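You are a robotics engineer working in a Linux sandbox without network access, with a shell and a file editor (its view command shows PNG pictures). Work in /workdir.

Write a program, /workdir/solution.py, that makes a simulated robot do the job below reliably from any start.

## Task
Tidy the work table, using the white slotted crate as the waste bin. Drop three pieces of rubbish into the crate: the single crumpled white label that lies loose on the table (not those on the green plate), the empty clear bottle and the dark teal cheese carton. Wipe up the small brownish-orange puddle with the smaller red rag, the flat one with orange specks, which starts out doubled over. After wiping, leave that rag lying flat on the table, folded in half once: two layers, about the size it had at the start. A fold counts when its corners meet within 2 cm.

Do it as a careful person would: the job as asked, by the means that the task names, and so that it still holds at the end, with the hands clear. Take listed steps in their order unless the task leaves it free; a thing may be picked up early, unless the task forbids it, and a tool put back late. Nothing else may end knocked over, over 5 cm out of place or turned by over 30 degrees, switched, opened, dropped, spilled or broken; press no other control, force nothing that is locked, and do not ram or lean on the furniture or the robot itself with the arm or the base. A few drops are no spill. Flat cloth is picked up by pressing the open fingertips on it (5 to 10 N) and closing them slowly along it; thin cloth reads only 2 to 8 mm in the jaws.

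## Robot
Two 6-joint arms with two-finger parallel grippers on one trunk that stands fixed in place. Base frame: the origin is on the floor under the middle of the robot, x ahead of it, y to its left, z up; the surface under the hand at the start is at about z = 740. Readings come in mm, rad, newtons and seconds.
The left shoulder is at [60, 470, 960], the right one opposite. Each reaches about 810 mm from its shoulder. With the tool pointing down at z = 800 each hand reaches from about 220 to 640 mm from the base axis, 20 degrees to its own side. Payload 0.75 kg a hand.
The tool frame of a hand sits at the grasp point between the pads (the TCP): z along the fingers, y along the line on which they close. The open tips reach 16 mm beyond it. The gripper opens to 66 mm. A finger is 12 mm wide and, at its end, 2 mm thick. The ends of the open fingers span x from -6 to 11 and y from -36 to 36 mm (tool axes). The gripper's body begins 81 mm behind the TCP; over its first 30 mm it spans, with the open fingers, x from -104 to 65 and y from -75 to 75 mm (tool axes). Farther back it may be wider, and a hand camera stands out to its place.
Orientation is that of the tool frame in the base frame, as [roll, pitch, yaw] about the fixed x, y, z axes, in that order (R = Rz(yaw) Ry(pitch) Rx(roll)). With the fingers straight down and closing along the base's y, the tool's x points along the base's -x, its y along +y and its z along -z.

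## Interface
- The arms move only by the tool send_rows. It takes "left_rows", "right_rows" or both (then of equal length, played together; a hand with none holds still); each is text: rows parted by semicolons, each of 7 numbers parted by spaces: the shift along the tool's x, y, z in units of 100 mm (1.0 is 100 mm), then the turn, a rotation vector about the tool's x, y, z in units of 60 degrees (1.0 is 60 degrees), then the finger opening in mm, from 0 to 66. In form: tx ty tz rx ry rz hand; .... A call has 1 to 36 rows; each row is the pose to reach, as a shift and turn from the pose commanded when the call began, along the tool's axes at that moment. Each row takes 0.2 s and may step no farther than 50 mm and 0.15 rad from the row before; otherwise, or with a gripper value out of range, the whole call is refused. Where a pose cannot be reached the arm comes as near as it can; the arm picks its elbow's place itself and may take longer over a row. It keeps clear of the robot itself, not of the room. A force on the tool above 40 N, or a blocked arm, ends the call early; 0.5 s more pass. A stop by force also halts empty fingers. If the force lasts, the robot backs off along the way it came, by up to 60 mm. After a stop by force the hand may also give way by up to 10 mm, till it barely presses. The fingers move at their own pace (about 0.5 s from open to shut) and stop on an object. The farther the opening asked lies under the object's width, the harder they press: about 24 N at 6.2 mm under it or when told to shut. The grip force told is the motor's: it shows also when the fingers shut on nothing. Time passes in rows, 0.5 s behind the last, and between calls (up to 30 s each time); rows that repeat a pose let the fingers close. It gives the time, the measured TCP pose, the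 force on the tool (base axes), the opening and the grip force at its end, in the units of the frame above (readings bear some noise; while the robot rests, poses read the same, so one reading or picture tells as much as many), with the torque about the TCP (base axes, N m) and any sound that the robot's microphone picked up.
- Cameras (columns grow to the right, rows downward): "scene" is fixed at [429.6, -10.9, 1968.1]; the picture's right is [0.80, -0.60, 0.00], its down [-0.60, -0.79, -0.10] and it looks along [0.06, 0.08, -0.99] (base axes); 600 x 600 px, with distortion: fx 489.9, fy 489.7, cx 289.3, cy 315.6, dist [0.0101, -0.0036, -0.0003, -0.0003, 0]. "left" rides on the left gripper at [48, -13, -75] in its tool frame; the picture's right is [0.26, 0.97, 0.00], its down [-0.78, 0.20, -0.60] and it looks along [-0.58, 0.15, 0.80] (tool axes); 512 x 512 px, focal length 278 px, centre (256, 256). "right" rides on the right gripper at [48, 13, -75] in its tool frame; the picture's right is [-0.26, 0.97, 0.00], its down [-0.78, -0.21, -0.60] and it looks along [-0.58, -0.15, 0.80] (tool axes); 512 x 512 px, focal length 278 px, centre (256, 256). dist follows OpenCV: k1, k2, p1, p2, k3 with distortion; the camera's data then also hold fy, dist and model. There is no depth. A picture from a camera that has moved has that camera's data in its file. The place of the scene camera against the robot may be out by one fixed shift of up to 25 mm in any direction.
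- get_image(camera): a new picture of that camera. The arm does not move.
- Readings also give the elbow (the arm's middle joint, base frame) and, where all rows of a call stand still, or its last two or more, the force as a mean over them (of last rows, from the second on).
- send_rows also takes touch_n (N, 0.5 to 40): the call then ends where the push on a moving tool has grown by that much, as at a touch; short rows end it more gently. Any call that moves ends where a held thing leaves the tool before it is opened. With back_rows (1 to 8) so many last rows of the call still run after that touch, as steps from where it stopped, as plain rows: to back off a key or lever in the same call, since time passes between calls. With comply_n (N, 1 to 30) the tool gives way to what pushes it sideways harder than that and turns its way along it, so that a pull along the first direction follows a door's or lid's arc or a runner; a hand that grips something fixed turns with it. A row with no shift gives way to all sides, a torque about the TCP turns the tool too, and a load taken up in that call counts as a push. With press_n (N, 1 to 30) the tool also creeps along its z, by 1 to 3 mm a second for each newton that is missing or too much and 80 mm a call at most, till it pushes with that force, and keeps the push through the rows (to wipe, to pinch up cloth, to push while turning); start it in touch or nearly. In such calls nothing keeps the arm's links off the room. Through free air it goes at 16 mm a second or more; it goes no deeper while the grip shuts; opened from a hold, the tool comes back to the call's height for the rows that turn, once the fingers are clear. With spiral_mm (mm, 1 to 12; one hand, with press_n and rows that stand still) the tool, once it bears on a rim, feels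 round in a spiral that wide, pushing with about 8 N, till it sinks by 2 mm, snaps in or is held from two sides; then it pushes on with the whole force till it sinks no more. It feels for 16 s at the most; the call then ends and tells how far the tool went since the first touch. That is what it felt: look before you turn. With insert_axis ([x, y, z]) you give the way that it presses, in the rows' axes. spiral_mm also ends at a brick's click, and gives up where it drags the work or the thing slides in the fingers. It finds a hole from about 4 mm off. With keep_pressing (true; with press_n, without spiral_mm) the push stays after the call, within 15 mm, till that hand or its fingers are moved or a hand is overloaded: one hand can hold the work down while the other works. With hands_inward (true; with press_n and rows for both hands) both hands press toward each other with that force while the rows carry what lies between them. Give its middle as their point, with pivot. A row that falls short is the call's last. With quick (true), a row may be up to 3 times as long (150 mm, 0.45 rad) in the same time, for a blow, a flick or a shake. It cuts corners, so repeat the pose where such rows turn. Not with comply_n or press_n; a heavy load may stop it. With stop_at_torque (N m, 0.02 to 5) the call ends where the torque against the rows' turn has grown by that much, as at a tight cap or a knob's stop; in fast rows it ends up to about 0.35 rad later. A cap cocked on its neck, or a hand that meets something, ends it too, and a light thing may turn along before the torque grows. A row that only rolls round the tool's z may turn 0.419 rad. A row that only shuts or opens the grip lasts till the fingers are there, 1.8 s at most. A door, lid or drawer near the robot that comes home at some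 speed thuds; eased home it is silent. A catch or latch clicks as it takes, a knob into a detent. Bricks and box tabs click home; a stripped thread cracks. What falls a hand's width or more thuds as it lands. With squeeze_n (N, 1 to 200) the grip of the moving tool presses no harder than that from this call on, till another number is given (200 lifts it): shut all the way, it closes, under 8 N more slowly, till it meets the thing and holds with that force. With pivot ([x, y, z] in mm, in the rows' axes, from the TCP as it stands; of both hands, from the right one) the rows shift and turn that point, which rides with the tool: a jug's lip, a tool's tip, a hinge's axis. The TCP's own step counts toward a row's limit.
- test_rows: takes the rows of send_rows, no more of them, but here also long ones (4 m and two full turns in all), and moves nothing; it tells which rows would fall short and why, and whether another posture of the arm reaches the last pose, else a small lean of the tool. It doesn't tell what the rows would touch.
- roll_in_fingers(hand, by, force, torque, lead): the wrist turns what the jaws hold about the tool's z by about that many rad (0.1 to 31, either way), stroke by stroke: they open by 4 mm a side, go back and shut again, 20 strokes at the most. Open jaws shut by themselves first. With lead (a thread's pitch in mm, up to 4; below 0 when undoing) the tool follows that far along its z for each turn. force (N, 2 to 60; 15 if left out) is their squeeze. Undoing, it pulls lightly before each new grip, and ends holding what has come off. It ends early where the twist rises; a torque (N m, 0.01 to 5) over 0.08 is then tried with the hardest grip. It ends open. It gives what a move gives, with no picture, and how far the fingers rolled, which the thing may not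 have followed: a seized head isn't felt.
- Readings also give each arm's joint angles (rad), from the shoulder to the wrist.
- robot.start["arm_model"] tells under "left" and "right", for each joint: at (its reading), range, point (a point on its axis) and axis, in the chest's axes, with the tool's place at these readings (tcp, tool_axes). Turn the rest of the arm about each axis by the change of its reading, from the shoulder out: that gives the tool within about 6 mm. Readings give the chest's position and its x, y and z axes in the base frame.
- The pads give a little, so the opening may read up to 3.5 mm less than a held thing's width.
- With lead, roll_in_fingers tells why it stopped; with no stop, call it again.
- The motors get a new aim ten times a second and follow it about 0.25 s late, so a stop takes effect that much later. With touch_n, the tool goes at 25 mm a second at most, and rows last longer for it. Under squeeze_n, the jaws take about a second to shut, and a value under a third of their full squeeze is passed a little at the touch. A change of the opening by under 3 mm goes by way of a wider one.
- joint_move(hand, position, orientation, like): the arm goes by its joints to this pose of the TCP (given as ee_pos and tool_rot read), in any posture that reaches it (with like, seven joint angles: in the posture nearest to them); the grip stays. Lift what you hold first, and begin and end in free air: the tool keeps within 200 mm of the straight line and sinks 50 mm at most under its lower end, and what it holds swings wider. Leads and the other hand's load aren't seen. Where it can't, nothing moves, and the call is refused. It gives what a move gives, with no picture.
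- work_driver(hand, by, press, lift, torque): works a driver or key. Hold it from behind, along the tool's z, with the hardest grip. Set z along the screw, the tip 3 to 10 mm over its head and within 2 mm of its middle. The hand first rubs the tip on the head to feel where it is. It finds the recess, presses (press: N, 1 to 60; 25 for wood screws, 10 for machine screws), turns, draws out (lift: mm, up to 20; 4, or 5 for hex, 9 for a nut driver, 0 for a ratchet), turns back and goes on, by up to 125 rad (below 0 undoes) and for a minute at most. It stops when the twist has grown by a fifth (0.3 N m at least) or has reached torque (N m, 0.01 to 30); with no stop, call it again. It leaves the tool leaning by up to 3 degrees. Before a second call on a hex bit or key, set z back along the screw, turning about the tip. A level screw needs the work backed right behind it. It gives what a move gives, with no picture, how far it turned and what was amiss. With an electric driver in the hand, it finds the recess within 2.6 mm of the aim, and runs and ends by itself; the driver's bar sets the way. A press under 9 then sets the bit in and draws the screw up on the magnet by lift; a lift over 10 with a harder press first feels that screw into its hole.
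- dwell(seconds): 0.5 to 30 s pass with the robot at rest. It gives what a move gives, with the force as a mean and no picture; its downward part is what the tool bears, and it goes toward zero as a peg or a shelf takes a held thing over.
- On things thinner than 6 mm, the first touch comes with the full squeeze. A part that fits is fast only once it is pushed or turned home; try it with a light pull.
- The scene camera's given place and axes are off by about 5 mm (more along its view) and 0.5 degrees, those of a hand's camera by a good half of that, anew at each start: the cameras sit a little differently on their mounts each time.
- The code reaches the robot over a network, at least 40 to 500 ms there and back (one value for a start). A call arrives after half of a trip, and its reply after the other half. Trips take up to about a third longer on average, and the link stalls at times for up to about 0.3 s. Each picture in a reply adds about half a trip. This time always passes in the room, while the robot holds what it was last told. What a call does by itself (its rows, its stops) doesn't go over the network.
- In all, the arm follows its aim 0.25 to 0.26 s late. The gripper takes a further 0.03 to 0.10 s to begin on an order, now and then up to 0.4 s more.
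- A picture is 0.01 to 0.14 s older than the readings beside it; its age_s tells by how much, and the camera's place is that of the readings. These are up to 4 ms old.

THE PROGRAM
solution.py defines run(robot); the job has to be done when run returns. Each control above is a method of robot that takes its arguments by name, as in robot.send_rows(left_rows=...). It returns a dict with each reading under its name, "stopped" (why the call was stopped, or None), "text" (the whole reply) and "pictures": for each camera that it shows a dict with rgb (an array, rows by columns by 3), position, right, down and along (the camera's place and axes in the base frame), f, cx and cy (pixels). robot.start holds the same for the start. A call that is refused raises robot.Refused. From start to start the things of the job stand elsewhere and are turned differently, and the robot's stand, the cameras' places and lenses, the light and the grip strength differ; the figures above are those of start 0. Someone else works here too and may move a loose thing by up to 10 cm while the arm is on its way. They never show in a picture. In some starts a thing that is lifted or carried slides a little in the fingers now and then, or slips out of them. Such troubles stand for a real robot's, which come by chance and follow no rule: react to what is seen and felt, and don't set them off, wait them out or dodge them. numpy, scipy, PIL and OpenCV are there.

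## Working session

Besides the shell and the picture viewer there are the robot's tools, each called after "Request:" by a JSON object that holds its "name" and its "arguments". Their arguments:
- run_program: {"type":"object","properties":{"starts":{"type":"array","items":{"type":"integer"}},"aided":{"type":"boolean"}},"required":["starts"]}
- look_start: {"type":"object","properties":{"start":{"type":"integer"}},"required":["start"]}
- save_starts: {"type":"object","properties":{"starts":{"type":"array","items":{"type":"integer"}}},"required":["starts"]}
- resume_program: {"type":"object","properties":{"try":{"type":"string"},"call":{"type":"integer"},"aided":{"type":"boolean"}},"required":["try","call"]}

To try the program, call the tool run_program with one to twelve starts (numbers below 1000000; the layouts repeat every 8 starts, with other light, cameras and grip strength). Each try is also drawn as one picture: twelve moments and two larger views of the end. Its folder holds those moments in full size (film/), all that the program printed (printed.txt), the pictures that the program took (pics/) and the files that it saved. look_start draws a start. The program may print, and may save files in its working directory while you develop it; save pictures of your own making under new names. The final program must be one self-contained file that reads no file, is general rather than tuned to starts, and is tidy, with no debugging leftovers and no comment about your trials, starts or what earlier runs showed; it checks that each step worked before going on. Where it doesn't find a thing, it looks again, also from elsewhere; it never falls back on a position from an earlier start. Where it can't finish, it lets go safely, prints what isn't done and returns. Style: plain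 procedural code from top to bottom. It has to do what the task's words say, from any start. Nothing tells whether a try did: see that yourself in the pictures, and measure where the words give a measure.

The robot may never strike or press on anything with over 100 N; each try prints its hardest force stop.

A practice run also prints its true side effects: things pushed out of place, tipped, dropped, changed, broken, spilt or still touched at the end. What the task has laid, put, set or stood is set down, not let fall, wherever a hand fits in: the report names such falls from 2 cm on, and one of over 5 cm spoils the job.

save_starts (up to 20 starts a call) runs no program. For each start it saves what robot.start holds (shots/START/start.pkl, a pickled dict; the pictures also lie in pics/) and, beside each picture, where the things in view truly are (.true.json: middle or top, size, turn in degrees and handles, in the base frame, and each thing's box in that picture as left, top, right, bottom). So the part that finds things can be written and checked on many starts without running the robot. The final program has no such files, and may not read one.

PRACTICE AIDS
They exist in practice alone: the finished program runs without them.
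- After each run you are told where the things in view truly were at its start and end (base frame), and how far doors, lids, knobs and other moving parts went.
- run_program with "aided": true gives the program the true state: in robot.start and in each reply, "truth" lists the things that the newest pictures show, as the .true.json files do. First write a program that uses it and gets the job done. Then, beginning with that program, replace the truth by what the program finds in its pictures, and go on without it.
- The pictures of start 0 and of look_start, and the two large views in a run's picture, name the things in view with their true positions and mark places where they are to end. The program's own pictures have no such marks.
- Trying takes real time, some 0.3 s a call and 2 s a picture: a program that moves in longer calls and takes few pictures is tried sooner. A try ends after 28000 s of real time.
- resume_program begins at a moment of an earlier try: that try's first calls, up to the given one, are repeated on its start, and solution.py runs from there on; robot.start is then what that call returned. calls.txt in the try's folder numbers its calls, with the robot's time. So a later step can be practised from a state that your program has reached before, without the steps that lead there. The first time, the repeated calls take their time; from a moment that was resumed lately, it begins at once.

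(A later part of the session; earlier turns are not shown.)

```bash
cd /workdir && cat p_vision.py
```

```text
# ---------------------------------------------------------------- cameras

def look(camera):
    """Take a picture. Its colours are scaled so that the table's white is 1."""
    picture = STATE['robot'].get_image(camera=camera)['pictures'][camera]
    colours = np.float32(picture['rgb'])
    view = {'camera': camera, 'position': np.array(picture['position']),
            'axes': np.array([picture['right'], picture['down'], picture['along']]),
            'lens': np.array([[picture['f'], 0, picture['cx'] - 0.5],
                              [0, picture.get('fy', picture['f']), picture['cy'] - 0.5], [0, 0, 1]]),
            'dist': np.array(picture.get('dist', np.zeros(5)), float), 'colours': colours}
    if camera != 'scene':
        tool = camera_pose(picture) @ STATE[camera]['in_camera']
        view.update(tcp=tool[:3, 3], tool=tool[:3, :3])
    if camera not in STATE['white']:
        samples = from_above(view, plot([430, 0], 230, 5)) if camera == 'scene' else colours[::4, ::4]
        samples = samples[np.isfinite(samples[..., 0])]
        darkest = samples.min(axis=1)
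        STATE['white'][camera] = np.median(samples[darkest >= np.percentile(darkest, 70)], axis=0)
    view['colours'] = colours / STATE['white'][camera]
    if camera != 'scene':
        if width(camera) > OPEN - 1:
            STATE[camera]['brightest'] = np.maximum(STATE[camera]['brightest'], view['colours'].max(axis=2))
        hide_fingers(view, width(camera))
    return view


def hide_fingers(view, opening):
    tool = STATE[view['camera']]['twist'] @ view['tool']
    sections = ((TIP, (-7, 10), (-1, 4)), (-48, (-30, 20), (-1, 44)), (-76, (-60, -5), (-1, 50)))
    for side in (1, -1):
        corners = [[x, side * (opening / 2 + y), z] for z, xs, ys in sections for x in xs for y in ys]
        hull = cv2.convexHull(np.int32(pixels(view, view['tcp'] + corners @ tool.T)))
        cv2.fillConvexPoly(view['colours'], hull, (np.nan,) * 3)


def stance(view):
    """Place and axes of the camera, put right by what has been learnt of its arm."""
    if view['camera'] == 'scene':
        return view['position'], view['axes']
    arm = STATE[view['camera']]
    lever = view['position'] - view['tcp'] + view['tool'] @ arm['mount']
    return view['tcp'] + arm['twist'] @ lever, view['axes'] @ arm['twist'].T


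def pixels(view, points):
    position, axes = stance(view)
    x, y, depth = np.moveaxis((points - position) @ axes.T, -1, 0)
    depth = np.where(depth > 10, depth, np.nan)
    x, y = x / depth, y / depth
    square = x * x + y * y
    scale = 1 + square * (view['dist'][0] + square * view['dist'][1])
    return np.stack([x * scale, y * scale], axis=-1) * np.diag(view['lens'])[:2] + view['lens'][:2, 2]


def plot(middle, half, step, angle=0):
    """A grid of places round `middle`. Its columns run along the heading `angle`."""
    half = np.broadcast_to(half, 2)
    along, across = np.meshgrid(np.arange(-half[0], half[0], step), np.arange(-half[1], half[1], step))
    return middle + along[..., None] * heading(angle) + across[..., None] * heading(angle + 90)


def search_grid(middle, half):
    """The spacing and the grid for a search: coarse for the whole table, fine for a part of it."""
    step = 1.5 if np.max(half) > 300 else 0.75
    return step, plot(middle, half, step)


def from_above(view, grid, z=TABLE):
    """The colours that the view has at the grid's places at height z; NaN outside the picture."""
    points = np.dstack([grid, np.broadcast_to(z, grid.shape[:2])])
    where = np.nan_to_num(pixels(view, points), nan=-9).clip(-9, 9999).astype(np.float32)
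    return cv2.remap(view['colours'], where, None, cv2.INTER_LINEAR, borderValue=(np.nan,) * 3)


def blur(image, sigma):
    """Smooth the part of the image that was seen."""
    seen = np.isfinite(image)
    total, weight = (cv2.GaussianBlur(np.float32(part), (0, 0), sigma) for part in (np.nan_to_num(image), seen))
    return np.where(seen, total / (weight + 1e-6), np.nan).astype(np.float32)


def disc(radius):
    return cv2.getStructuringElement(cv2.MORPH_ELLIPSE, (2 * int(radius) + 1,) * 2)


def grown(mask, radius):
    """The mask grown by so many cells, or shrunk if the radius is negative."""
    return (cv2.dilate if radius > 0 else cv2.erode)(np.uint8(mask), disc(abs(radius))) > 0


def patches(mask, grid):
    """The mask's connected parts with their holes filled, largest first."""
    cell = length(grid[0, 1] - grid[0, 0]) ** 2
    found = []
    for contour in cv2.findContours(np.uint8(mask), cv2.RETR_EXTERNAL, cv2.CHAIN_APPROX_NONE)[0]:
        if len(contour) > 8:
            inside = cv2.drawContours(np.zeros(mask.shape, np.uint8), [contour], 0, 1, -1) > 0
            outline = np.float32(grid[contour[:, 0, 1], contour[:, 0, 0]])
            middle, sides, angle = cv2.minAreaRect(outline)
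            found.append({'mask': inside, 'outline': outline, 'area': inside.sum() * cell,
                          'middle': np.array(middle), 'centre': grid[inside].mean(axis=0),
                          'long': max(sides), 'short': min(sides),
                          'angle': angle if sides[0] > sides[1] else angle + 90})
    return sorted(found, key=lambda patch: -patch['area'])


def surround(patch, step, inner, outer):
    """The mask of the band between these two distances from a patch."""
    distance = step * cv2.distanceTransform(np.uint8(~patch['mask']), cv2.DIST_L2, 3)
    return (distance > inner) & (distance < outer)


def watch_pose(hand, xy, z, height, yaw):
    """The pose that shows a place, clear of the fingers, from a camera that high above it."""
    out = heading(outward(hand, xy))
    for lean in range(0, 56, 2):
        axes = pose_at(xy, z, yaw, lean * out)[:3, :3]
        sight = axes @ [-0.135, 0, 1]
        pose = make_pose(np.r_[xy, z] + sight * height / sight[2] - axes @ [48, 0, -75], axes)
        if can_reach(hand, pose, 10):
            return pose
    return None


def across_picture(hand, xy, angle):
    """The outward yaw that lays a line of this heading across the hand camera's picture."""
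    out = outward(hand, xy)
    return out + wrap(angle + (105 if hand == 'right' else 75) - out, 180)


def find_fingertips(view):
    """Learn how the camera sits on its mount from the open fingertips, which are dark in all its pictures."""
    arm = STATE[view['camera']]
    finger = grown(grown(blur(arm['brightest'], 0.8) < 0.55, -1), 1)
    rows, columns = np.nonzero(finger)
    dark = np.c_[columns, rows]
    tips = view['tcp'] + np.array([[6, -OPEN / 2, TIP], [6, OPEN / 2, TIP]]) @ (arm['twist'] @ view['tool']).T
    seen = []
    for expected, inward in zip(pixels(view, tips), (1, -1)):
        near = dark[np.linalg.norm(dark - expected, axis=1) < 36]
        if not 150 < len(near) < 2600:
            return
        seen.append(near[np.argmax(near @ [0.7 * inward, -1])])

    def miss(mount):
        arm['mount'] = mount
        return np.r_[(pixels(view, tips) - seen).ravel(), 0.3 * mount]

    before = arm['mount']
    fit = least_squares(miss, np.zeros(3))
    arm['mount'] = fit.x if np.abs(fit.fun[:4]).max() < 4 and length(fit.x) < 13 else before


def level(hand, views, thing, finder, shade, border, slope):
    """Learn the hand's true tilt from two views of a flat thing: a tilt strains one against the other.

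    The piece that is compared reaches `border` beyond the thing, whose top sinks by `slope` across it.
    """
    arm = STATE[hand]
    before, match = arm['twist'], 0
    offsets = plot(np.zeros(2), np.array([thing['long'], thing['short']]) / 2 + border + 16, 0.5, thing['angle'])
    z = thing['z'] + slope * offsets @ heading(thing['angle'] + 90)
    for _ in range(3):
        found = [finder(view, thing['middle'], thing['long'] / 2 + 80) for view in views]
        if not all(found):
            break
        first, second = (np.nan_to_num(shade(from_above(view, seen[0]['middle'] + offsets, z)))
                         for view, seen in zip(views, found))
        first = first[32:-32, 32:-32]
        shift = cv2.minMaxLoc(cv2.matchTemplate(second, first, cv2.TM_CCOEFF_NORMED))[3]
        warp = np.float32([[1, 0, shift[0]], [0, 1, shift[1]]])
        try:
            match, warp = cv2.findTransformECC(first, second, warp, cv2.MOTION_AFFINE, (3, 80, 1e-6), None, 5)
        except cv2.error:
            match = 0
            break
        one, other = (stance(view)[0] for view in views)
        strain = complex(warp[0, 0] - warp[1, 1], warp[0, 1] + warp[1, 0]) * complex(*heading(2 * thing['angle']))
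        tilt = np.degrees(1) * strain * ((one[2] + other[2]) / 2 - thing['z']) / complex(*(other - one)[:2])
        arm['twist'] = turning([tilt.imag, -tilt.real, 0]) @ arm['twist']
    if match < 0.85 or arm['twist'][2, 2] < np.cos(np.radians(9)):
        arm['twist'] = before
        return False
    arm['aim'] = make_pose(arm['aim'][:3, 3], arm['twist'] @ before.T @ arm['aim'][:3, :3])
    return True


# ---------------------------------------------------------------- rag and puddle

def redness(colours):
    return (colours[..., 0] - colours[..., 1:].max(axis=-1)) / (colours[..., 0] + 0.1)


def tan(colours):
    return (colours[..., 0] - colours[..., 2]) / (colours[..., 0] + 0.1)


def find_rag(view, middle, half):
    """Flat red rags, smallest first: the outline, and the end and heading of the straight, folded edge."""
    _, grid = search_grid(middle, half)
    colours = from_above(view, grid, TABLE + 3)
    found = []
    for patch in patches(grown(grown(redness(colours) > 0.4, -2), 2), grid):
        if 7000 < patch['area'] < 24000 and 150 < patch['long'] < 260 and patch['short'] < 125:
            outline = patch['outline']
            sides = []
            for angle in (patch['angle'], patch['angle'] + 180):
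                depth = outline @ heading(angle - 90)
                sides.append((outline[depth < depth.min() + 6], angle))
            edge, angle = max(sides, key=lambda side: len(side[0]))
            line = cv2.fitLine(edge, cv2.DIST_HUBER, 0, 0.01, 0.01).ravel()
            angle += wrap(bearing(line) - angle, 180)
            along, across = heading(angle), heading(angle - 90)
            origin = line[2:] + along * ((outline - line[2:]) @ along).min()
            found.append(dict(patch, angle=angle, along=along, across=across, origin=origin, z=TABLE + 3))
    return sorted(found, key=lambda rag: rag['area'])


def bare(colours):
    """Where the colours are those of the bare table, in light or in shade."""
    return (np.ptp(colours, axis=-1) < 0.1) & (colours.min(axis=-1) > 0.55)


def find_puddle(view, middle, half):
    """Small brownish patches that have bare table round them, nearest first."""
    step, grid = search_grid(middle, half)
    colours = blur(from_above(view, grid), 1)
    wet = (tan(colours) > 0.09) & (redness(colours) > -0.02) & (redness(colours) < 0.25) & (colours[..., 1] > 0.35)
    found = []
    for patch in patches(grown(grown(grown(wet, 3 / step), -5 / step), 2 / step), grid):
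        if 500 < patch['area'] < 4000 and patch['long'] < 90:
            if bare(colours)[surround(patch, step, 6, 14)].mean() > 0.6:
                found.append(dict(patch, z=TABLE))
    return sorted(found, key=lambda patch: length(patch['middle'] - middle))


def flap_edge(view, grid):
    """The free edge of the rag's upper layer, a thin dark line along the grid: rows of x, y."""
    colours = from_above(view, grid, TABLE + 3)
    cloth = grown(redness(colours) > 0.2, -5)
    speck = grown(redness(blur(colours, 1)) < np.median(redness(colours)[cloth]) - 0.05, 2)
    weight = np.float32(cloth & ~speck)
    light = weight * np.log(np.nan_to_num(colours[..., 0]) + 0.02)
    wide, thin = (cv2.GaussianBlur(light, (0, 0), 3, sigmaY=sigma)
                  / (cv2.GaussianBlur(weight, (0, 0), 3, sigmaY=sigma) + 1e-3) for sigma in (6, 1.2))
    score = np.clip((wide - thin) * weight, -0.01, 0.03)
    steps = np.zeros(score.shape, int)
    total = score[:, 0]
    for column in range(1, score.shape[1]):
        options = np.stack([np.r_[-9, total[:-1]] - 0.003, total, np.r_[total[1:], -9] - 0.003])
        steps[:, column], total = options.argmax(axis=0) - 1, options.max(axis=0) + score[:, column]
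    row, edge = int(total.argmax()), []
    for column in range(score.shape[1] - 1, -1, -1):
        if cloth[row, column]:
            edge.append(grid[row, column])
        row += steps[row, column]
    return np.array(edge[::-1])


def drift(old, new, spot, z, shade):
    """How far what lies round a spot is in the new view from where the old one has it; None if unlike."""
    around, near = (blur(shade(from_above(view, plot(spot, half, 0.5), z)), 1.5)
                    for view, half in ((old, 95), (new, 60)))
    seen = grown(np.isfinite(near), -3)
    if seen.sum() < 5000:
        return None
    cost = cv2.matchTemplate(np.nan_to_num(around), np.nan_to_num(near), cv2.TM_SQDIFF, mask=np.float32(seen))
    least, _, where, _ = cv2.minMaxLoc(cost / seen.sum())
    return 35 - 0.5 * np.array(where) if least < 0.3 * near[seen].var() else None
```

```bash
cd /workdir && cat p_things.py; cat p_rag.py
```

```text
# ---------------------------------------------------------------- crate and rubbish

def beyond(points, middle, angle, sides):
    """How far the points lie outside a rectangle; negative inside."""
    offset = np.asarray(points)[..., :2] - middle
    return np.maximum(abs(offset @ heading(angle)) - sides[0] / 2, abs(offset @ heading(angle + 90)) - sides[1] / 2)


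def find_crate(view, middle, half):
    """The crate, by its rim: a thin rectangle that is a little bluer than all round it."""
    grid = plot(middle, np.add(half, 280), 3.0)
    colours = blur(from_above(view, grid, CRATE_TOP), 1)
    blue = (colours[..., 2] - colours[..., :2].mean(axis=-1)) / (colours.mean(axis=-1) + 0.1)
    blue = np.where(colours.min(axis=-1) > 0.3, blue, -0.05).clip(-0.05, 0.1)
    ridge = cv2.morphologyEx(np.float32(blue), cv2.MORPH_TOPHAT, disc(5)).clip(0, 0.025) / 0.025
    best = {'score': 0}
    for angle in np.arange(0, 180, 1.5):
        outside = beyond(plot(np.zeros(2), 300, 3.0), 0, angle, CRATE)
        rim, border = (outside > -14) & (outside < 0), (outside > 2) & (outside < 16)
        score = cv2.filter2D(ridge, -1, np.float32(rim / rim.sum() - border / border.sum()),
                             borderType=cv2.BORDER_CONSTANT)
        if score.max() > best['score']:
            best = {'score': score.max(), 'middle': grid.reshape(-1, 2)[score.argmax()], 'angle': angle}
    return best if best['score'] > 0.16 else None


def find_hub(view, middle):
    """The yellowish boss in the middle of the crate's floor."""
    grid = plot(middle, 90, 1.0)
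    colours = blur(from_above(view, grid, CRATE_FLOOR), 1.5)
    if not np.isfinite(colours).any():
        return None
    for patch in patches(tan(colours) > np.nanmedian(tan(colours)) + 0.06, grid):
        if 13 < patch['short'] and patch['long'] < 32 and bare(colours)[surround(patch, 1.0, 6, 20)].mean() > 0.6:
            return patch['middle']
    return None


def print_shade(colours):
    return tan(colours).clip(-0.2, 0.6)


def find_carton(view, middle, half):
    """Teal and orange boxes of the carton's size, on whichever face they lie; the best fit first."""
    step, grid = search_grid(middle, half)
    found = []
    for long, short, height in CARTON_FACES:
        colours = from_above(view, grid, TABLE + height)
        red, green, blue = np.moveaxis(colours, -1, 0)
        teal = (np.minimum(green, blue) - red > 0.1 * green + 0.015) & (abs(blue - green) < 0.3 * green) & (green < 0.6)
        orange = (tan(colours) > 0.35) & (green > 0.42 * red) & (red > green) & (red > 0.45)
        table, flat = bare(colours), height < 40
        boxes = patches(grown(grown(binary_fill_holes(grown(teal | orange, 4 / step)), -9 / step), 5 / step), grid)
        if flat and view['camera'] == 'scene':      # from afar the glossy teal turns grey, but the stripe shows
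            boxes += patches(grown(grown(orange, -2), 2), grid)
        for patch in (patch for patch in boxes if 0.55 < patch['long'] / long < 1.25 and patch['short'] < 85):
            misfit = abs(patch['long'] / long - 1) + abs(patch['short'] / short - 1)
            alone = table[surround(patch, step, 8, 40)].mean()
            if (flat and (misfit < 0.75 and teal[patch['mask']].mean() > 0.15 or view['camera'] == 'scene' and alone > 0.3)
                    or misfit < 0.25 and alone > 0.55):
                found.append(dict(patch, z=TABLE + height, sides=(long, short), misfit=misfit + 0.1 * (not flat)))
    return sorted(found, key=lambda patch: patch['misfit'])


def black_patches(view, middle, half, z, radius):
    """Black things at height z that stand alone and are wider than twice the radius, in any light."""
    step, grid = search_grid(middle, half)
    colours = from_above(view, grid, z)
    for limit in (0.3, 0.42, 0.52):
        black = (colours.max(axis=-1) < limit) & (np.ptp(colours, axis=-1) < 0.09)
        for patch in patches(grown(grown(black, -radius / step), radius / step), grid):
            if patch['long'] < 75 and np.isfinite(colours[surround(patch, step, 0, 2)]).all():
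                if black[surround(patch, step, 8, 30)].mean() < 0.1:
                    yield patch


def upright_caps(view, middle, half):
    """The caps of standing bottles. A slanting view adds a cap's side, on the near side of its top."""
    for patch in black_patches(view, middle, half, BOTTLE_TOP, 7):
        sight = np.r_[patch['middle'], BOTTLE_TOP] - stance(view)[0]
        away, beside = heading(bearing(sight)), heading(bearing(sight) + 90)
        along, across = patch['outline'] @ away, patch['outline'] @ beside
        size = np.ptp(across)
        if 26 < size < 42 and -7 < np.ptp(along) - size < 7 + 22 * length(sight[:2]) / abs(sight[2]):
            top = (along.max() - size / 2) * away + (across.min() + size / 2) * beside
            yield dict(patch, middle=top, z=BOTTLE_TOP, lying=False)


def lying_caps(view, middle, half):
    """The caps of bottles that lie on the table, with the heading from the cap to the body."""
    for patch in black_patches(view, middle, half, BOTTLE_AXIS, 5):
        if 26 < patch['long'] < 42 and 13 < patch['short'] < 32:
            grid = plot(patch['middle'], 160, 1.5)
            shade = from_above(view, grid, BOTTLE_AXIS).mean(axis=-1)
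            detail = np.nan_to_num(abs(blur(shade, 0.7) - blur(shade, 3))).clip(0, 0.03)
            angles = patch['angle'] + np.r_[60:121:3, 240:301:3]
            body = [detail[beyond(grid, patch['middle'] + 80 * heading(angle), angle, (120, 50)) < 0].mean()
                    for angle in angles]
            if max(body) > 0.008:
                yield dict(patch, angle=angles[np.argmax(body)], z=BOTTLE_AXIS, lying=True)


def find_bottle(view, middle, half):
    """Bottles that have no coloured drink in them, by their black caps."""
    found = []
    for cap in (*upright_caps(view, middle, half), *lying_caps(view, middle, half)):
        if cap['lying']:
            body = from_above(view, plot(cap['middle'] + 80 * heading(cap['angle']), (60, 20), 4, cap['angle']), cap['z'])
        else:
            body = np.concatenate([from_above(view, plot(cap['middle'], 20, 3), TABLE + z) for z in (15, 50, 85, 110)])
        body = body[(body.max(axis=-1) > 0.45) | (np.ptp(body, axis=-1) > 0.12)]
        if len(body) > 30 and np.mean(np.ptp(body, axis=-1) > 0.17) < 0.3:
            found.append(cap)
    return found


def find_label(view, middle, half):
    """Scraps of printed paper that lie alone on the smooth table, whose white is a little pinker."""
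    grid = plot(middle, half, 1.0)
    colours = blur(from_above(view, grid, TABLE + 3), 0.6)
    bright = colours.mean(axis=-1) + 0.05
    pale = grown((np.ptp(colours, axis=-1) < 0.13) & (blur(bright, 1) > 0.33), -3)
    if view['camera'] == 'scene' or not pale.any():
        return []
    shade = np.where(pale, np.log(bright), np.nan)
    detail = blur(abs(blur(shade, 0.7) - blur(shade, 2.5)), 2)
    green = (colours[..., 1] - (colours[..., 0] + colours[..., 2]) / 2) / bright
    plate = grid[grown(green > 0.25, -3) & (colours[..., 1] > 0.35)]
    green = np.where(pale, blur(green, 1.5), np.median(green[pale]))
    green -= cv2.medianBlur(np.uint8(np.clip(128 + 2000 * green, 0, 255)), 91) / 2000 - 0.064
    found = []
    masks = pale & (green > 0.008) | (detail > 0.022), pale & (detail > 0.02)       # shadows are greenish too
    for patch in (patch for mask in masks for patch in patches(grown(grown(grown(mask, 2), -5), 3), grid)):
        inside = patch['mask']
        if not (150 < patch['area'] < 2400 and patch['long'] < 60 and patch['short'] > 14 and pale[inside].mean() > 0.9):
            continue
        ring = detail[surround(patch, 1.0, 7, 22) & np.isfinite(bright)]
        busy, quiet = np.nanmean(detail[inside]), np.sum(ring < 0.009) / (len(ring) + 400)
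        alone = quiet > 0.45 and np.isfinite(bright[surround(patch, 1.0, 0, 4)]).all()
        on_plate = np.sum(np.linalg.norm(plate - patch['middle'], axis=1) < 125) > 100
        by_bottle = KNOWN.get('bottle') and length(patch['middle'] - KNOWN['bottle']['middle']) < 50
        if busy > 0.008 and green[inside].mean() > 0.004 and alone and not (on_plate or by_bottle):
            found.append(dict(patch, z=TABLE + 3, score=min(busy, 0.02) * quiet * np.sqrt(patch['area'])))
    return sorted(found, key=lambda patch: -patch['score'])


def label_shift(label, view):
    """How far the label's print is in a closer view from where it was seen; None if the place is bare."""
    old, new = (np.log(from_above(source, plot(label['middle'], 56, 0.5), label['z']).mean(axis=-1) + 0.05)
                for source in (label['view'], view))
    old, new = (np.nan_to_num(blur(shade, 2.5) - blur(shade, 7)).clip(-0.06, 0.06) for shade in (old, new))
    _, score, _, where = cv2.minMaxLoc(cv2.matchTemplate(new, old[64:-64, 64:-64], cv2.TM_CCOEFF_NORMED))
    if score > 0.6:
        return 0.5 * np.array(where) - 32
    return np.zeros(2) if new[90:-90, 90:-90].std() > 0.5 * old[90:-90, 90:-90].std() else None


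# ---------------------------------------------------------------- wiping and folding

def cloth_shade(colours):
    return redness(colours).clip(0.25, 1) - 0.25


def with_maps(rag):
    """The rag with maps of its silhouette and of its specks, in cells of 1 mm."""
    grid = plot(rag['middle'], 170, 1.0)
    colours = np.nan_to_num(from_above(rag['view'], grid, rag['z']))
    cloth = cv2.fillPoly(np.zeros(grid.shape[:2], np.uint8), [np.int32(np.round(rag['outline'] - grid[0, 0]))], 1)
    cloth = grown(grown(cloth, 9), -9)
    share = colours[..., 1] / (colours[..., 0] + 0.05)
    specks = grown(cloth, -3) * (share - np.median(share[cloth]) - 0.04).clip(0, 0.15)
    return dict(rag, corner=grid[0, 0], silhouette=blur(cloth, 2), specks=np.sqrt(blur(specks, 2)))


def sample(rag, feature, grid):
    return cv2.remap(rag[feature], np.float32(grid - rag['corner']), None, cv2.INTER_LINEAR)


def in_rag(rag, points):
    """Places as distances along the fold and from it."""
    return (points - rag['origin']) @ np.array([rag['along'], rag['across']]).T


def fold_marks(rag):
    """The near and far corners of both layers, and a handle for each on the upper layer's edge."""
    middle = rag['origin'] + rag['long'] / 2 * rag['along'] + 65 * rag['across']
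    edge = flap_edge(rag['view'], plot(middle, (rag['long'] / 2 + 8, 45), 0.5, rag['angle']))
    outline, traced = in_rag(rag, rag['outline']), in_rag(rag, edge)
    share = traced[:, 0] / rag['long']
    near, far = traced[abs(share - 0.13) < 0.06], traced[share > 0.8]
    handles = [edge[abs(share - wanted) < 0.03] for wanted in HANDLES]
    if min(map(len, [near, far, *handles])) < 2:
        raise Trouble('the upper layer of the rag does not show')
    under = [outline[np.argmax(outline @ [-1, 0.8])] + [1, -1], outline[np.argmax(outline @ [1, 0.8])] + [2, 0]]
    over = [near[np.argmax(near @ [-0.42, 1])] - [4, 7], far[np.argmax(far @ [1, 1])] - [0, 3]]     # less the shadow
    under, over = (rag['origin'] + corners @ np.array([rag['along'], rag['across']]) for corners in (under, over))
    slopes = [np.clip(wrap(bearing(part[-1] - part[0]) - rag['angle']), -20, 20) for part in handles]
    return {'under': under, 'over': over, 'handles': [part.mean(axis=0) for part in handles],
            'headings': rag['angle'] + np.array(slopes), 'edge': traced}


def follow(rag, marks, latest, feature, band, spot, radius, guess, turns, reach=36):
    """Where a piece of the rag round `spot` is in a later view, and how far it has turned.

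    The piece is cut to a band of distances beyond the upper layer's edge.
    """
    image = sample(latest, feature, plot(guess, radius + reach, 1.0, rag['angle']))
    unlikely = 0.15 / radius * np.linalg.norm(plot(np.zeros(2), reach + 0.5, 1.0) + 0.5, axis=-1)
    best = (-1, guess, 0)
    for turn in turns:
        piece = plot(spot, radius, 1.0, rag['angle'] - turn)
        along, across = np.moveaxis(in_rag(rag, piece), -1, 0)
        over_edge = across - np.interp(along, *marks['edge'].T)
        mask = (over_edge > band[0]) & (over_edge < band[1]) & (across > 8)
        mask = np.float32(mask & (np.linalg.norm(piece - spot, axis=-1) < radius))
        fit = cv2.matchTemplate(image, sample(rag, feature, piece), cv2.TM_CCOEFF_NORMED, mask=mask)
        _, score, _, (column, row) = cv2.minMaxLoc(np.nan_to_num(fit, posinf=0, neginf=0).clip(-1, 1) - unlikely)
        if score > best[0]:
            best = (score, guess + (column - reach) * rag['along'] - (row - reach) * rag['across'], turn)
    return best[1:]


def carried(points, old, new, turn):
    return new + (np.array(points) - old) @ turning([0, 0, turn])[:2, :2].T


def marks_now(rag, marks, latest):
    """The marks, followed into a later view: the lower layer by its outline, the upper one by its specks.

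    Each layer is matched as a whole first, and then piece by piece, since it bends.
    """
    track = functools.partial(follow, with_maps(rag), marks, with_maps(latest))
    middle, flap = marks['under'].mean(axis=0), marks['over'].mean(axis=0)
    moved, turned = latest['centre'] - rag['centre'], wrap(latest['angle'] - rag['angle'], 180)
    at, turn = track('silhouette', (-12, 99), middle, 125, middle + moved, turned + np.arange(-15, 16, 1.5))
    pieces = zip(((-40, 99), (26, 99)), marks['under'], (50, 105), carried(marks['under'], middle, at, turn))
    under = [track('silhouette', *piece, turn + np.arange(-12, 13, 2), 20)[0] for piece in pieces]
    at, turn = track('specks', (-99, 1), flap, 110, flap + moved + 8 * rag['across'], turned + np.arange(-24, 13, 2))
    spots = [*marks['over'], *marks['handles']]
    places, turns = zip(*(track('specks', (-99, 1), spot, 64, guess, turn + np.arange(-12, 13, 1.5), 16)
                          for spot, guess in zip(spots, carried(spots, flap, at, turn))))
    return {'under': np.array(under), 'over': np.array(places[:2]), 'handles': places[2:],
            'headings': marks['headings'] + turns[2:]}


def land(hand, view, spot, pose, opening, force, within):
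    """Press the fingertips on the rag, checking from close by that they are at the spot."""
    go_above(hand, pose, 65, opening)
    come_down(hand, pose, 24, 4)
    shift = drift(view, look(hand), spot, TABLE + 3, cloth_shade)
    creep = 2.5 * heading(outward(hand, spot))      # the soft arm slips outwards as it comes to bear
    for _ in range(3):
        if shift is None or length(shift) > 32:
            break
        come_down(hand, shifted(pose, shift - creep), 18)
        press(hand, force)
        now = drift(view, look(hand), spot, TABLE + 3, cloth_shade)
        if now is None:
            break
        miss = pose[:2, 3] + now - place(hand)[:2]
        if length(miss @ pose[:2, :2] * [0.5, 1]) < within:
            return True
        shift = shift + miss
        rise(hand, 25, step=10)
    go_clear(hand)
    return False


def still_wet(hand, puddle):
    """What is left of the puddle; None if the table is clean there."""
    view = watch(hand, puddle['middle'], TABLE, 290)
    grid = plot(puddle['middle'], puddle['long'] / 2 + 30, 0.75)
    colours = blur(from_above(view, grid), 1)
    table = np.isfinite(colours[..., 0]) & ~grown(redness(colours) > 0.25, 8)
    wet = grown(grown(table & (tan(colours) > np.percentile(tan(colours)[table], 30) + 0.07), -2), 2)
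    return dict(puddle, middle=grid[wet].mean(axis=0)) if wet.sum() * 0.75 ** 2 > 40 else None


def wipe_puddle():
    """Press on the rag and draw it flat, broadside on, right over the puddle."""
    hand = 'right'
    rag = seek(hand, find_rag)
    if rag is None:
        raise Trouble('the small rag was not found')
    calibrate(hand, rag, find_rag, cloth_shade, 20, slope=0.015)        # it is thicker at the fold
    puddle = seek(hand, find_puddle)
    if puddle is None:
        raise Trouble('the puddle was not found')
    for _ in range(5):
        rag = KNOWN['rag'] = seek(hand, find_rag, rag)
        if rag is None:
            raise Trouble('the small rag was not found')
        centre = rag['centre']
        broadside = bearing(puddle['middle'] - centre) - wrap(bearing(puddle['middle'] - centre) - rag['angle'] + 90, 180)
        way = heading(broadside + np.clip(wrap(bearing(puddle['middle'] - centre) - broadside) * 0.75, -30, 30))
        offsets = rag['outline'] - centre
        lane = offsets[abs(offsets @ heading(bearing(way) + 90)) < 20] @ way
        spot = centre + min(36, lane.max() - 20) * way
        stroke = way * ((puddle['middle'] - centre) @ way - lane.min() + puddle['long'] / 2)
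        yaw = outward(hand, spot) + wrap(rag['angle'] + 90 - outward(hand, spot), 180)
        pose, opening = best_grip(hand, 'rag', np.r_[spot, TABLE], TIP, [(yaw, 24, 0)])
        if not land(hand, rag['view'], spot, pose, opening, 4, 6):
            continue
        goal = place(hand)[:2] + stroke
        for _ in range(3):
            if nudge(hand, goal - place(hand)[:2], step=10, press_n=4):
                break
            press(hand, 4)
        go_clear(hand)
        rag = KNOWN['rag'] = dict(rag, middle=rag['middle'] + stroke)
        puddle = still_wet(hand, puddle)
        if puddle is None:
            return
    raise Trouble('some of the puddle is left')


def pull_upper_layer(hand, view, handle, angle, pull, roll):
    """Pinch the free edge of the upper layer and draw it along just over the lower one.

    One finger presses on the layer and pushes its edge against the other, which `roll` lifts a little.
    Returns how many layers the pinch held, or None if the fingers could not be set on the edge.
    """
    outwards = heading(angle - 90)
    yaw = outward(hand, handle) + wrap(angle - outward(hand, handle), 180)
    poses = (tips_on(handle, TABLE, yaw, roll * outwards + lean * heading(yaw)) for lean in range(0, 40, 4))
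    pose = next((pose for pose in poses if can_reach(hand, pose, 10)), None)
    if pose is None or not land(hand, view, handle, pose, 20, 3, 2.2):
        return None
    shut(hand, press_n=3)
    layers = 0 if not holds(hand) or STATE['reply'][hand + '_grip_force'] < 4 else 1 if width(hand) < 1.65 else 2
    goal = place(hand) + np.r_[pull, 6]
    rise(hand, 2, step=5)
    for _ in range(9 if layers == 1 else 0):
        miss = goal - place(hand)
        if length(miss[:2]) < 2 or not holds(hand):
            break
        nudge(hand, 0.6 * miss[:2], 0.5 * miss[2], step=4)
    nudge(hand, grip=20, rows=5)
    go_clear(hand)
    return layers


def fold_rag():
    """Bring the corners of the upper layer onto those of the lower one."""
    hand, roll, fresh = 'right', 4, sorted(2 * list(range(len(HANDLES))))
    rag = latest = seek(hand, find_rag, KNOWN.get('rag'))
    if rag is None:
        raise Trouble('the small rag was not found')
    marks = now = fold_marks(rag)
    for attempt in range(12):
        near, far = now['under'] - now['over']
        if length(near) < 18 and length(far) < 16:
            return
        if not fresh:
            break
        which = fresh[0] if length(near) > 17 else max(fresh, key=HANDLES.__getitem__)
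        gap = near + (far - near) * (HANDLES[which] - 0.13) / 0.83
        pull = 0.52 * (gap @ rag['along']) * rag['along'] + 0.85 * (gap @ rag['across']) * rag['across']
        layers = pull_upper_layer(hand, latest['view'], now['handles'][which], now['headings'][which], pull, roll)
        latest = seek(hand, find_rag, latest)
        if latest is None:
            raise Trouble('the small rag was not found again')
        now = marks_now(rag, marks, latest)
        fresh.remove(which)
        if layers and which in fresh:       # pinched again at its crease, the cloth comes up with both layers
            fresh.remove(which)
        roll = np.clip(roll + {0: -1.2, 2: 1.5}.get(layers, 0), 1.5, 6)
    raise Trouble(f'the corners of the rag are {length(near):.0f} and {length(far):.0f} mm apart')


# ---------------------------------------------------------------- the job

def let_go(hand):
    """Put down what the hand holds, and take the hand out of the way."""
    if holds(hand) and STATE[hand]['grip'] < 1:
        for _ in range(4):
            height = place(hand)[2]
            press(hand, 4)
            if place(hand)[2] > height - 10:
                break
        nudge(hand, grip=OPEN, rows=10)
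    go_clear(hand)
    swing(hand, rest_pose(hand), OPEN)


def attempt(what, hand, step, *arguments):
    """Do one step. If it fails, note why and let go safely."""
    try:
        step(*arguments)
        KNOWN['not done'].pop(what, None)
    except (Trouble, STATE['robot'].Refused, ValueError, cv2.error) as trouble:
        KNOWN['not done'][what] = trouble
        let_go(hand)
    return what not in KNOWN['not done']


def run(robot):
    begin(robot)
    rubbish = [('label', find_label, take_label), ('bottle', find_bottle, take_bottle),
               ('carton', find_carton, take_carton)]
    try:
        attempt('looking over the table', 'left', survey)
        for _ in range(2):      # a piece that was hemmed in may be free once the others are gone
            rubbish = [piece for piece in rubbish if not attempt(f'binning the {piece[0]}', 'left', bin_rubbish, *piece)]
        attempt('parking the left arm', 'left', park, 'left')
        attempt('wiping up the puddle', 'right', wipe_puddle)
        attempt('folding the rag', 'right', fold_rag)
        attempt('parking the right arm', 'right', park, 'right')
    except robot.Refused as refusal:
        KNOWN['not done']['all later steps, since an arm cannot be moved clear'] = refusal
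    for what, why in KNOWN['not done'].items():
        print(f'Not done: {what}: {why}')
```

```bash
cd /workdir && cat dbg.py x_lab2.py sm.sh lt2.py mk.sh ed.py; ls runs | tail -30
```

```text
import pickle, time as _t
np.set_printoptions(suppress=True,precision=1,linewidth=200)
LOG=[]; TR={}; NOTE=[]
class Spy:
    def __init__(s,r): s.r=r; s.start=r.start; s.Refused=r.Refused; s.note(r.start,'start',{})
    def note(s,r,n,k):
        TR.update({t['name']:t for t in r.get('truth',[])})
        LOG.append(dict(r,call=n,args=k,arms={h:{q:np.copy(STATE[h][q]) for q in('aim','twist','mount','lag')} for h in('left','right') if h in STATE and 'aim' in STATE[h]}))
        if r.get('stopped') or 'out of reach' in r.get('text',''): NOTE.append('  ! %d %s'%(len(LOG)-1,str(r.get('stopped') or 'out of reach')[:90]))
    def __getattr__(s,n):
        def f(**k):
            r=getattr(s.r,n)(**k); s.note(r,n,k); return r
        return f
def _brief(x):
    if isinstance(x,dict) and 'over' in x: return 'seen %s'%np.linalg.norm(x['over']-x['under'],axis=1).round()
    if isinstance(x,dict): return '{%s}'%' '.join('%s=%s'%(k,np.round(x[k],1)) for k in('middle','long','short','angle','z') if k in x)
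    if isinstance(x,np.ndarray): return ('P%s z%s'%(x[:3,3].round(),(x[:3,2]*100).round()) if x.shape==(4,4) else str(x.round(1)) if x.size<5 else 'arr')
    if isinstance(x,tuple): return ' '.join(map(_brief,x))
    return getattr(x,'__name__',str(x))[:20]
def _true(n):
    t=TR.get(n); return '' if t is None else str(np.array(t['centre']).astype(int))
def _gaps():
    t=TR.get('small rag')
    if not t: return ''
    C=np.array(t['own_corners']); u=heading(bearing(C[3]-C[0])+11); F=np.array([u,[u[1],-u[0]]]).T
    return 'TRUE %s = %s top %d open %s'%(((C[[1,2]]-C[[0,3]])[:,:2]@F).ravel().round(),np.linalg.norm(C[[1,2]]-C[[0,3]],axis=1).round(),t['top_z'],t['lies_open'])
def _trace(name,extra=lambda a:''):
    f=globals()[name]
    def g(*a,**k):
        r=f(*a,**k); NOTE.append('%d t%.0f %s(%s) -> %s %s'%(len(LOG)-1,STATE['reply']['t'],name,' '.join(_brief(x) for x in a[:2] if not isinstance(x,(dict,np.ndarray))),_brief(r),extra(a))); return r
    g.__name__=name; globals()[name]=g
_N={'find_label':'crumpled label','find_bottle':'empty bottle','find_carton':'cheese carton','find_rag':'small rag','label':'crumpled label','bottle':'empty bottle','carton':'cheese carton'}
_trace('seek',lambda a:_true(_N.get(a[1].__name__)))
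_trace('calibrate',lambda a:'%s %s'%(Rotation.from_matrix(STATE[a[0]]['twist']).as_rotvec(degrees=True),STATE[a[0]]['mount']))
_trace('locate_crate',lambda a:_brief(KNOWN['crate'])+_true('slotted crate'))
for _n in('best_grip','label_shift','drift','pose_in_crate','crate_has_moved','crate_has_gained','level','land','still_wet'): _trace(_n)
for _n in('take_label','take_bottle','take_carton','lower','shut'): _trace(_n,lambda a:'at %s w %s g %s'%(place(a[0]),width(a[0]),STATE['reply'][a[0]+'_grip_force']))
_trace('put_in_crate',lambda a:_true(_N[a[1]]))
for _n in('fold_marks','marks_now','pull_upper_layer'): _trace(_n,lambda a:_gaps())
_run=run
def run(robot):
    try: _run(Spy(robot))
    finally:
        pickle.dump(LOG,open('log.pkl','wb')); open('note.txt','w').write('\n'.join(NOTE)+'\n'); print(_gaps(),'calls',len(LOG),'cpu',int(_t.process_time()))


def lab(): return TR.get('crumpled label')
def shut(hand):
    A=aim(hand)[:3,:3]; y=A[:2,1]/length(A[:2,1]); F=np.array([y,[y[1],-y[0]]]).T; c0=np.array(lab()['centre'][:2]); C=np.array(lab()['own_corners'])
    out='LAB dir %d lean %d roll %d open %d z%.0f:'%((bearing(y)-bearing(C[2]-C[1]))%180,np.degrees(np.arcsin(A[2,0])),np.degrees(np.arcsin(A[2,1])),width(hand),place(hand)[2])
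    for goal in (40,24,0):
        for _ in range(4):
            rows=max(1,int(round((STATE[hand]['grip']-goal)/8)))
            if nudge(hand,grip=goal,rows=rows,hold=3 if goal<1 else 0): break
            STATE[hand]['grip']=width(hand); out+=' !'
        t=lab(); C=np.array(t['own_corners'])
        out+=' |w%.1f %s r%d t%d f%.2f'%(width(hand),np.int32(((t['centre'][:2]-c0)@F).clip(-99,99)),(bearing(y)-bearing(C[2]-C[1]+C[3]-C[0]))%180,min(99,t['top_z']-740),t['lies_open'])
    NOTE.append(out+' g%.0f'%STATE['reply']['left_grip_force'])
def _run(robot):
    begin(robot); survey()
    attempt('label','left',bin_rubbish,'label',find_label,take_label)
    NOTE.append('LAB end %s off %s %s'%(lab()['centre'],[int(length(lab()['centre'][:2]-b[0])) for b in KNOWN['binned']],KNOWN['not done']))
# ./sm.sh 033 -> summary of label pinches, stops and rag pinches
for r in runs/$1*; do echo "== $r  stops $(grep -c '!' $r/note.txt) takes $(grep -c 'take_' $r/note.txt) lands-failed $(grep -c 'pull_upper_layer(right) -> None' $r/note.txt)"; grep -h "shut(left\|gained\|shut(right\|pull_upper\|marks_now" $r/note.txt | sed 's/shut([a-z]*) -> None at .*\] w/w/; s/pull_upper_layer(right) ->/L/; s/TRUE \[[^]]*\] =//; s/open.*//; s/marks_now() ->//; s/crate_has_gained() ->//; s/^[0-9]* t[0-9]*//' | awk '/seen/{sub(/\] .*/,"]"); print; next}{printf "%s|",$0}'; done | cut -c1-170
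# usage: lt2.py run... -> table of label pinches (any closing style)
import pickle,sys,numpy as np
from scipy.spatial.transform import Rotation as R
np.set_printoptions(suppress=True,precision=0,linewidth=200)
for run in sys.argv[1:]:
    try: L=pickle.load(open(run+'/log.pkl','rb'))
    except Exception: continue
    T=None; S=[]; C=None
    for r in L:
        for t in r.get('truth',[]):
            if t['name']=='crumpled label': T=t
        S.append(T)
    row=lambda r,k:float(r['args'].get('left_rows','99').split(';')[k].split()[-1])
    i=1
    while i<len(L):
        r=L[i]
        if row(r,-1)<9 and 30<row(r,0)<66 and S[i-1] and 'press_n' in L[i-1]['args'] and r['left_ee_pos'][2]<775 and r['left_ee_pos'][0]<520:
            j=i; st=[]
            while L[j].get('stopped'):
                st.append('%s@%.0f'%(L[j]['stopped'].split(': ')[1][4:9],L[j]['left_grip_width'])); j+=1
            k=j+1
            while k<len(L)-6 and (L[k]['call']=='get_image' or row(L[k],-1)<8): k+=1
            p=L[i-1]; tw=r['arms']['left']['twist']; A=tw@R.from_euler('xyz',p['left_tool_rot']).as_matrix(); tip=np.array(p['left_ee_pos'])+16*A[:,2]
            y=A[:2,1]/np.linalg.norm(A[:2,1]); c=np.array(S[i-1]['own_corners']); e=c[2]-c[1]
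            mv=(np.array(S[j]['centre'])-S[i-1]['centre'])[:2]; ys=np.array(L[j]['left_ee_pos'][:2])-p['left_ee_pos'][:2]
            print(run[5:].replace('_start',':').ljust(7),'P' if 'press_n' in r['args'] else '-','dir %3d lean %3d roll %2d open %d span %d Fz %2d'%((np.degrees(np.arctan2(y[1],y[0])-np.arctan2(e[1],e[0])))%180,np.degrees(np.arcsin(A[2,0])),np.degrees(np.arcsin(A[2,1])),p['left_grip_width'],np.ptp(c[:,:2]@y),p['left_contact_force'][2]),
              'mv %3d %3d'%(np.clip(mv@y,-99,99),np.clip(mv@[y[1],-y[0]],-99,99)),'w %.1f g %2d top %2d fl %.2f | w %.1f g %2d'%(L[j]['left_grip_width'],L[j]['left_grip_force'],min(99,S[j]['top_z']-740),S[j]['lies_open'],L[k-1].get('left_grip_width',-1),L[k-1].get('left_grip_force',-1)),
              'moved',int(np.linalg.norm(np.subtract(S[min(k+3,len(L)-1)]['centre'],S[k-1]['centre']))),*st)
            i=j
        i+=1
# ./mk.sh [extra files] -> solution.py
cd /workdir; cat p_motion.py p_vision.py p_things.py p_job.py p_rag.py "$@" > solution.py; python -m pyflakes solution.py 2>/dev/null; python -c "import ast;ast.parse(open('solution.py').read())"
def sub(f,a,b):
    s=open(f).read(); assert s.count(a)==1,(f,a,s.count(a)); open(f,'w').write(s.replace(a,b))
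def between(f,a,b,new):
    s=open(f).read(); i=s.index(a); j=s.index(b,i) if b else len(s); open(f,'w').write(s[:i]+new+s[j:])
033_start33
033_start34
033_start36
033_start37
033_start43
033_start46
033_start47
033_start48
034_start48
034_start49
034_start50
034_start51
034_start52
034_start53
034_start54
034_start55
034_start56
034_start57
034_start58
034_start59
035_start60
035_start61
035_start64
035_start67
035_start68
035_start69
035_start72
035_start75
035_start80
035_start83
```

```bash
cd /workdir && ./mk.sh; for s in 64 67 72 75 80 83; do echo "== $s"; grep -v "level\|calibrate" runs/035_start$s/note.txt | tail -n +6 | cut -c1-220; done
```

```text
== 64
25 t45 best_grip(left label) -> P[360. 186. 754.] z[ 26.  46. -85.] 64.60511776651532 
29 t53 label_shift() -> [-6.5  5. ] 
  ! 36 stopped in row 3 (left hand): the held thing left the tool; the commanded pose is now the 
LAB dir 154 lean -32 roll 0 open 66 z758: ! |w40.3 [0 2] r156 t14 f0.87 |w24.2 [ 0 13] r110 t13 f0.82 |w1.3 [-1 13] r111 t18 f0.59 g28
39 t75 take_label(left) -> arr at [354.9 189.  758.4] w 1.3 g 27.9
42 t80 pose_in_crate(left) -> P[729. 393. 765.] z[ 40.  -5. -91.] 
44 t86 crate_has_moved() -> False 
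51 t104 put_in_crate(left label) -> True [ 913 -486 1041]
53 t106 crate_has_gained() -> True 
LAB end [-1830.0, 810.0, 1297.0] off [2595] {}
== 67
27 t45 best_grip(left label) -> P[360. 184. 755.] z[ 22.  34. -91.] 65.76042029346428 
31 t52 label_shift() -> [-9.5  1.5] 
  ! 38 stopped in row 3 (left hand): the held thing left the tool; the commanded pose is now the 
LAB dir 151 lean 24 roll 0 open 65 z754: ! |w40.0 [ 3 -4] r151 t15 f0.86 |w24.4 [  0 -17] r111 t13 f0.86 |w0.0 [-53  36] r38 t14 f0.92 g16
41 t70 take_label(left) -> arr at [352.8 183.1 753.8] w 0.0 g 16.3
45 t74 pose_in_crate(left) -> P[702. 361. 765.] z[ 40.  -7. -91.] 
47 t82 crate_has_moved() -> False 
54 t99 put_in_crate(left label) -> False [295 198 744]
56 t101 crate_has_gained() -> False 
57 t103 pose_in_crate(left) -> P[674. 284. 765.] z[ 39. -12. -91.] 
59 t108 crate_has_moved() -> False 
67 t127 put_in_crate(left label) -> False [295 198 744]
69 t129 crate_has_gained() -> False 
77 t140 seek(left find_label) -> {middle=[298.3 189.5] long=50.1 short=40.2 angle=113.6 z=743.0} [295 198 744]
77 t140 best_grip(left label) -> P[301. 195. 755.] z[-18. -36. -91.] 64.31003119223351 
83 t149 label_shift() -> [-2.5  3.5] 
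  ! 91 stopped in row 2 (left hand): the held thing left the tool; the commanded pose is now the 
LAB dir 45 lean -24 roll 0 open 66 z758: |w40.6 [5 4] r59 t15 f0.80 ! |w23.8 [ 0 26] r114 t13 f0.75 |w1.1 [-6 26] r135 t12 f0.75 g21
93 t166 take_label(left) -> arr at [299.1 196.4 758.2] w 1.1 g 21.1
96 t170 pose_in_crate(left) -> P[662. 416. 765.] z[ 41.  -4. -91.] 
98 t177 crate_has_moved() -> False 
105 t195 put_in_crate(left label) -> False [710 447 944]
107 t196 crate_has_gained() -> True 
LAB end [645.0, 410.0, 1037.0] off [77, 130, 20] {}
== 72
29 t45 best_grip(left label) -> P[358. 185. 754.] z[ 30.  44. -85.] 64.42888017997458 
33 t52 label_shift() -> [-3.5  5.5] 
LAB dir 149 lean -32 roll 0 open 66 z758: |w38.1 [-3 -6] r0 t30 f0.83 |w25.1 [ 99 -99] r121 t99 f0.41 |w0.0 [ 99 -99] r129 t99 f0.80 g26
41 t64 take_label(left) -> arr at [355.5 188.9 757.5] w 0.0 g 25.7
45 t69 pose_in_crate(left) -> P[757. 389. 766.] z[ 58.  -7. -81.] 
47 t76 crate_has_moved() -> False 
55 t95 put_in_crate(left label) -> False [ 625 1317   11]
57 t97 crate_has_gained() -> False 
58 t99 pose_in_crate(left) -> P[763. 452. 766.] z[ 59.  -1. -81.] 
60 t103 crate_has_moved() -> False 
68 t123 put_in_crate(left label) -> False [ 625 1317   11]
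70 t125 crate_has_gained() -> False 
94 t155 seek(left find_label) -> None [ 625 1317   11]
LAB end [625.0, 1317.0, 11.0] off [938, 876] {'label': Trouble('the label is neither on the table nor to be seen in the crate')}
== 75
29 t46 best_grip(left label) -> P[363. 188. 755.] z[ 26.  31. -91.] 66.0 
33 t53 label_shift() -> [-10.5  -0.5] 
LAB dir 144 lean 23 roll 0 open 66 z754: |w39.4 [4 8] r151 t32 f0.54 |w25.0 [ 1 17] r131 t32 f0.44 |w2.5 [ 2 23] r106 t33 f0.35 g5
42 t73 take_label(left) -> arr at [353.8 185.4 753.8] w 2.5 g 5.0
45 t78 pose_in_crate(left) -> P[700. 353. 765.] z[ 40.  -7. -91.] 
47 t86 crate_has_moved() -> False 
55 t105 put_in_crate(left label) -> True [731 335 755]
57 t107 crate_has_gained() -> True 
LAB end [731.0, 335.0, 755.0] off [32] {}
== 80
29 t46 best_grip(left label) -> P[357. 188. 753.] z[ 24.  54. -81.] 62.27501109109815 
33 t54 label_shift() -> [-2.5  1. ] 
LAB dir 160 lean -36 roll 0 open 63 z758: |w41.4 [ 0 -1] r163 t16 f0.92 |w25.2 [-1 -4] r40 t26 f0.37 |w1.5 [-3 -5] r103 t26 f0.16 g22
41 t67 take_label(left) -> arr at [355.3 185.9 757.2] w 1.5 g 22.1
44 t72 pose_in_crate(left) -> P[755. 392. 766.] z[ 58.  -7. -81.] 
46 t79 crate_has_moved() -> False 
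53 t97 put_in_crate(left label) -> True [752 374 748]
55 t99 crate_has_gained() -> True 
LAB end [752.0, 374.0, 748.0] off [18] {}
== 83
27 t49 best_grip(left label) -> P[360. 186. 755.] z[ 23.  33. -91.] 64.67718188431513 
31 t56 label_shift() -> [-8.  0.] 
  ! 39 stopped in row 2 (left hand): the held thing left the tool; the commanded pose is now the 
LAB dir 149 lean 24 roll 0 open 65 z754: |w38.0 [6 4] r161 t26 f0.74 ! |w24.0 [ 8 24] r29 t32 f0.48 |w1.2 [ 6 25] r60 t34 f0.35 g17
41 t74 take_label(left) -> arr at [354.2 181.8 754. ] w 1.2 g 17.0
44 t79 pose_in_crate(left) -> P[701. 363. 765.] z[ 40.  -7. -91.] 
46 t86 crate_has_moved() -> False 
53 t104 put_in_crate(left label) -> True [733 362 751]
55 t106 crate_has_gained() -> True 
LAB end [733.0, 362.0, 751.0] off [28] {}
```

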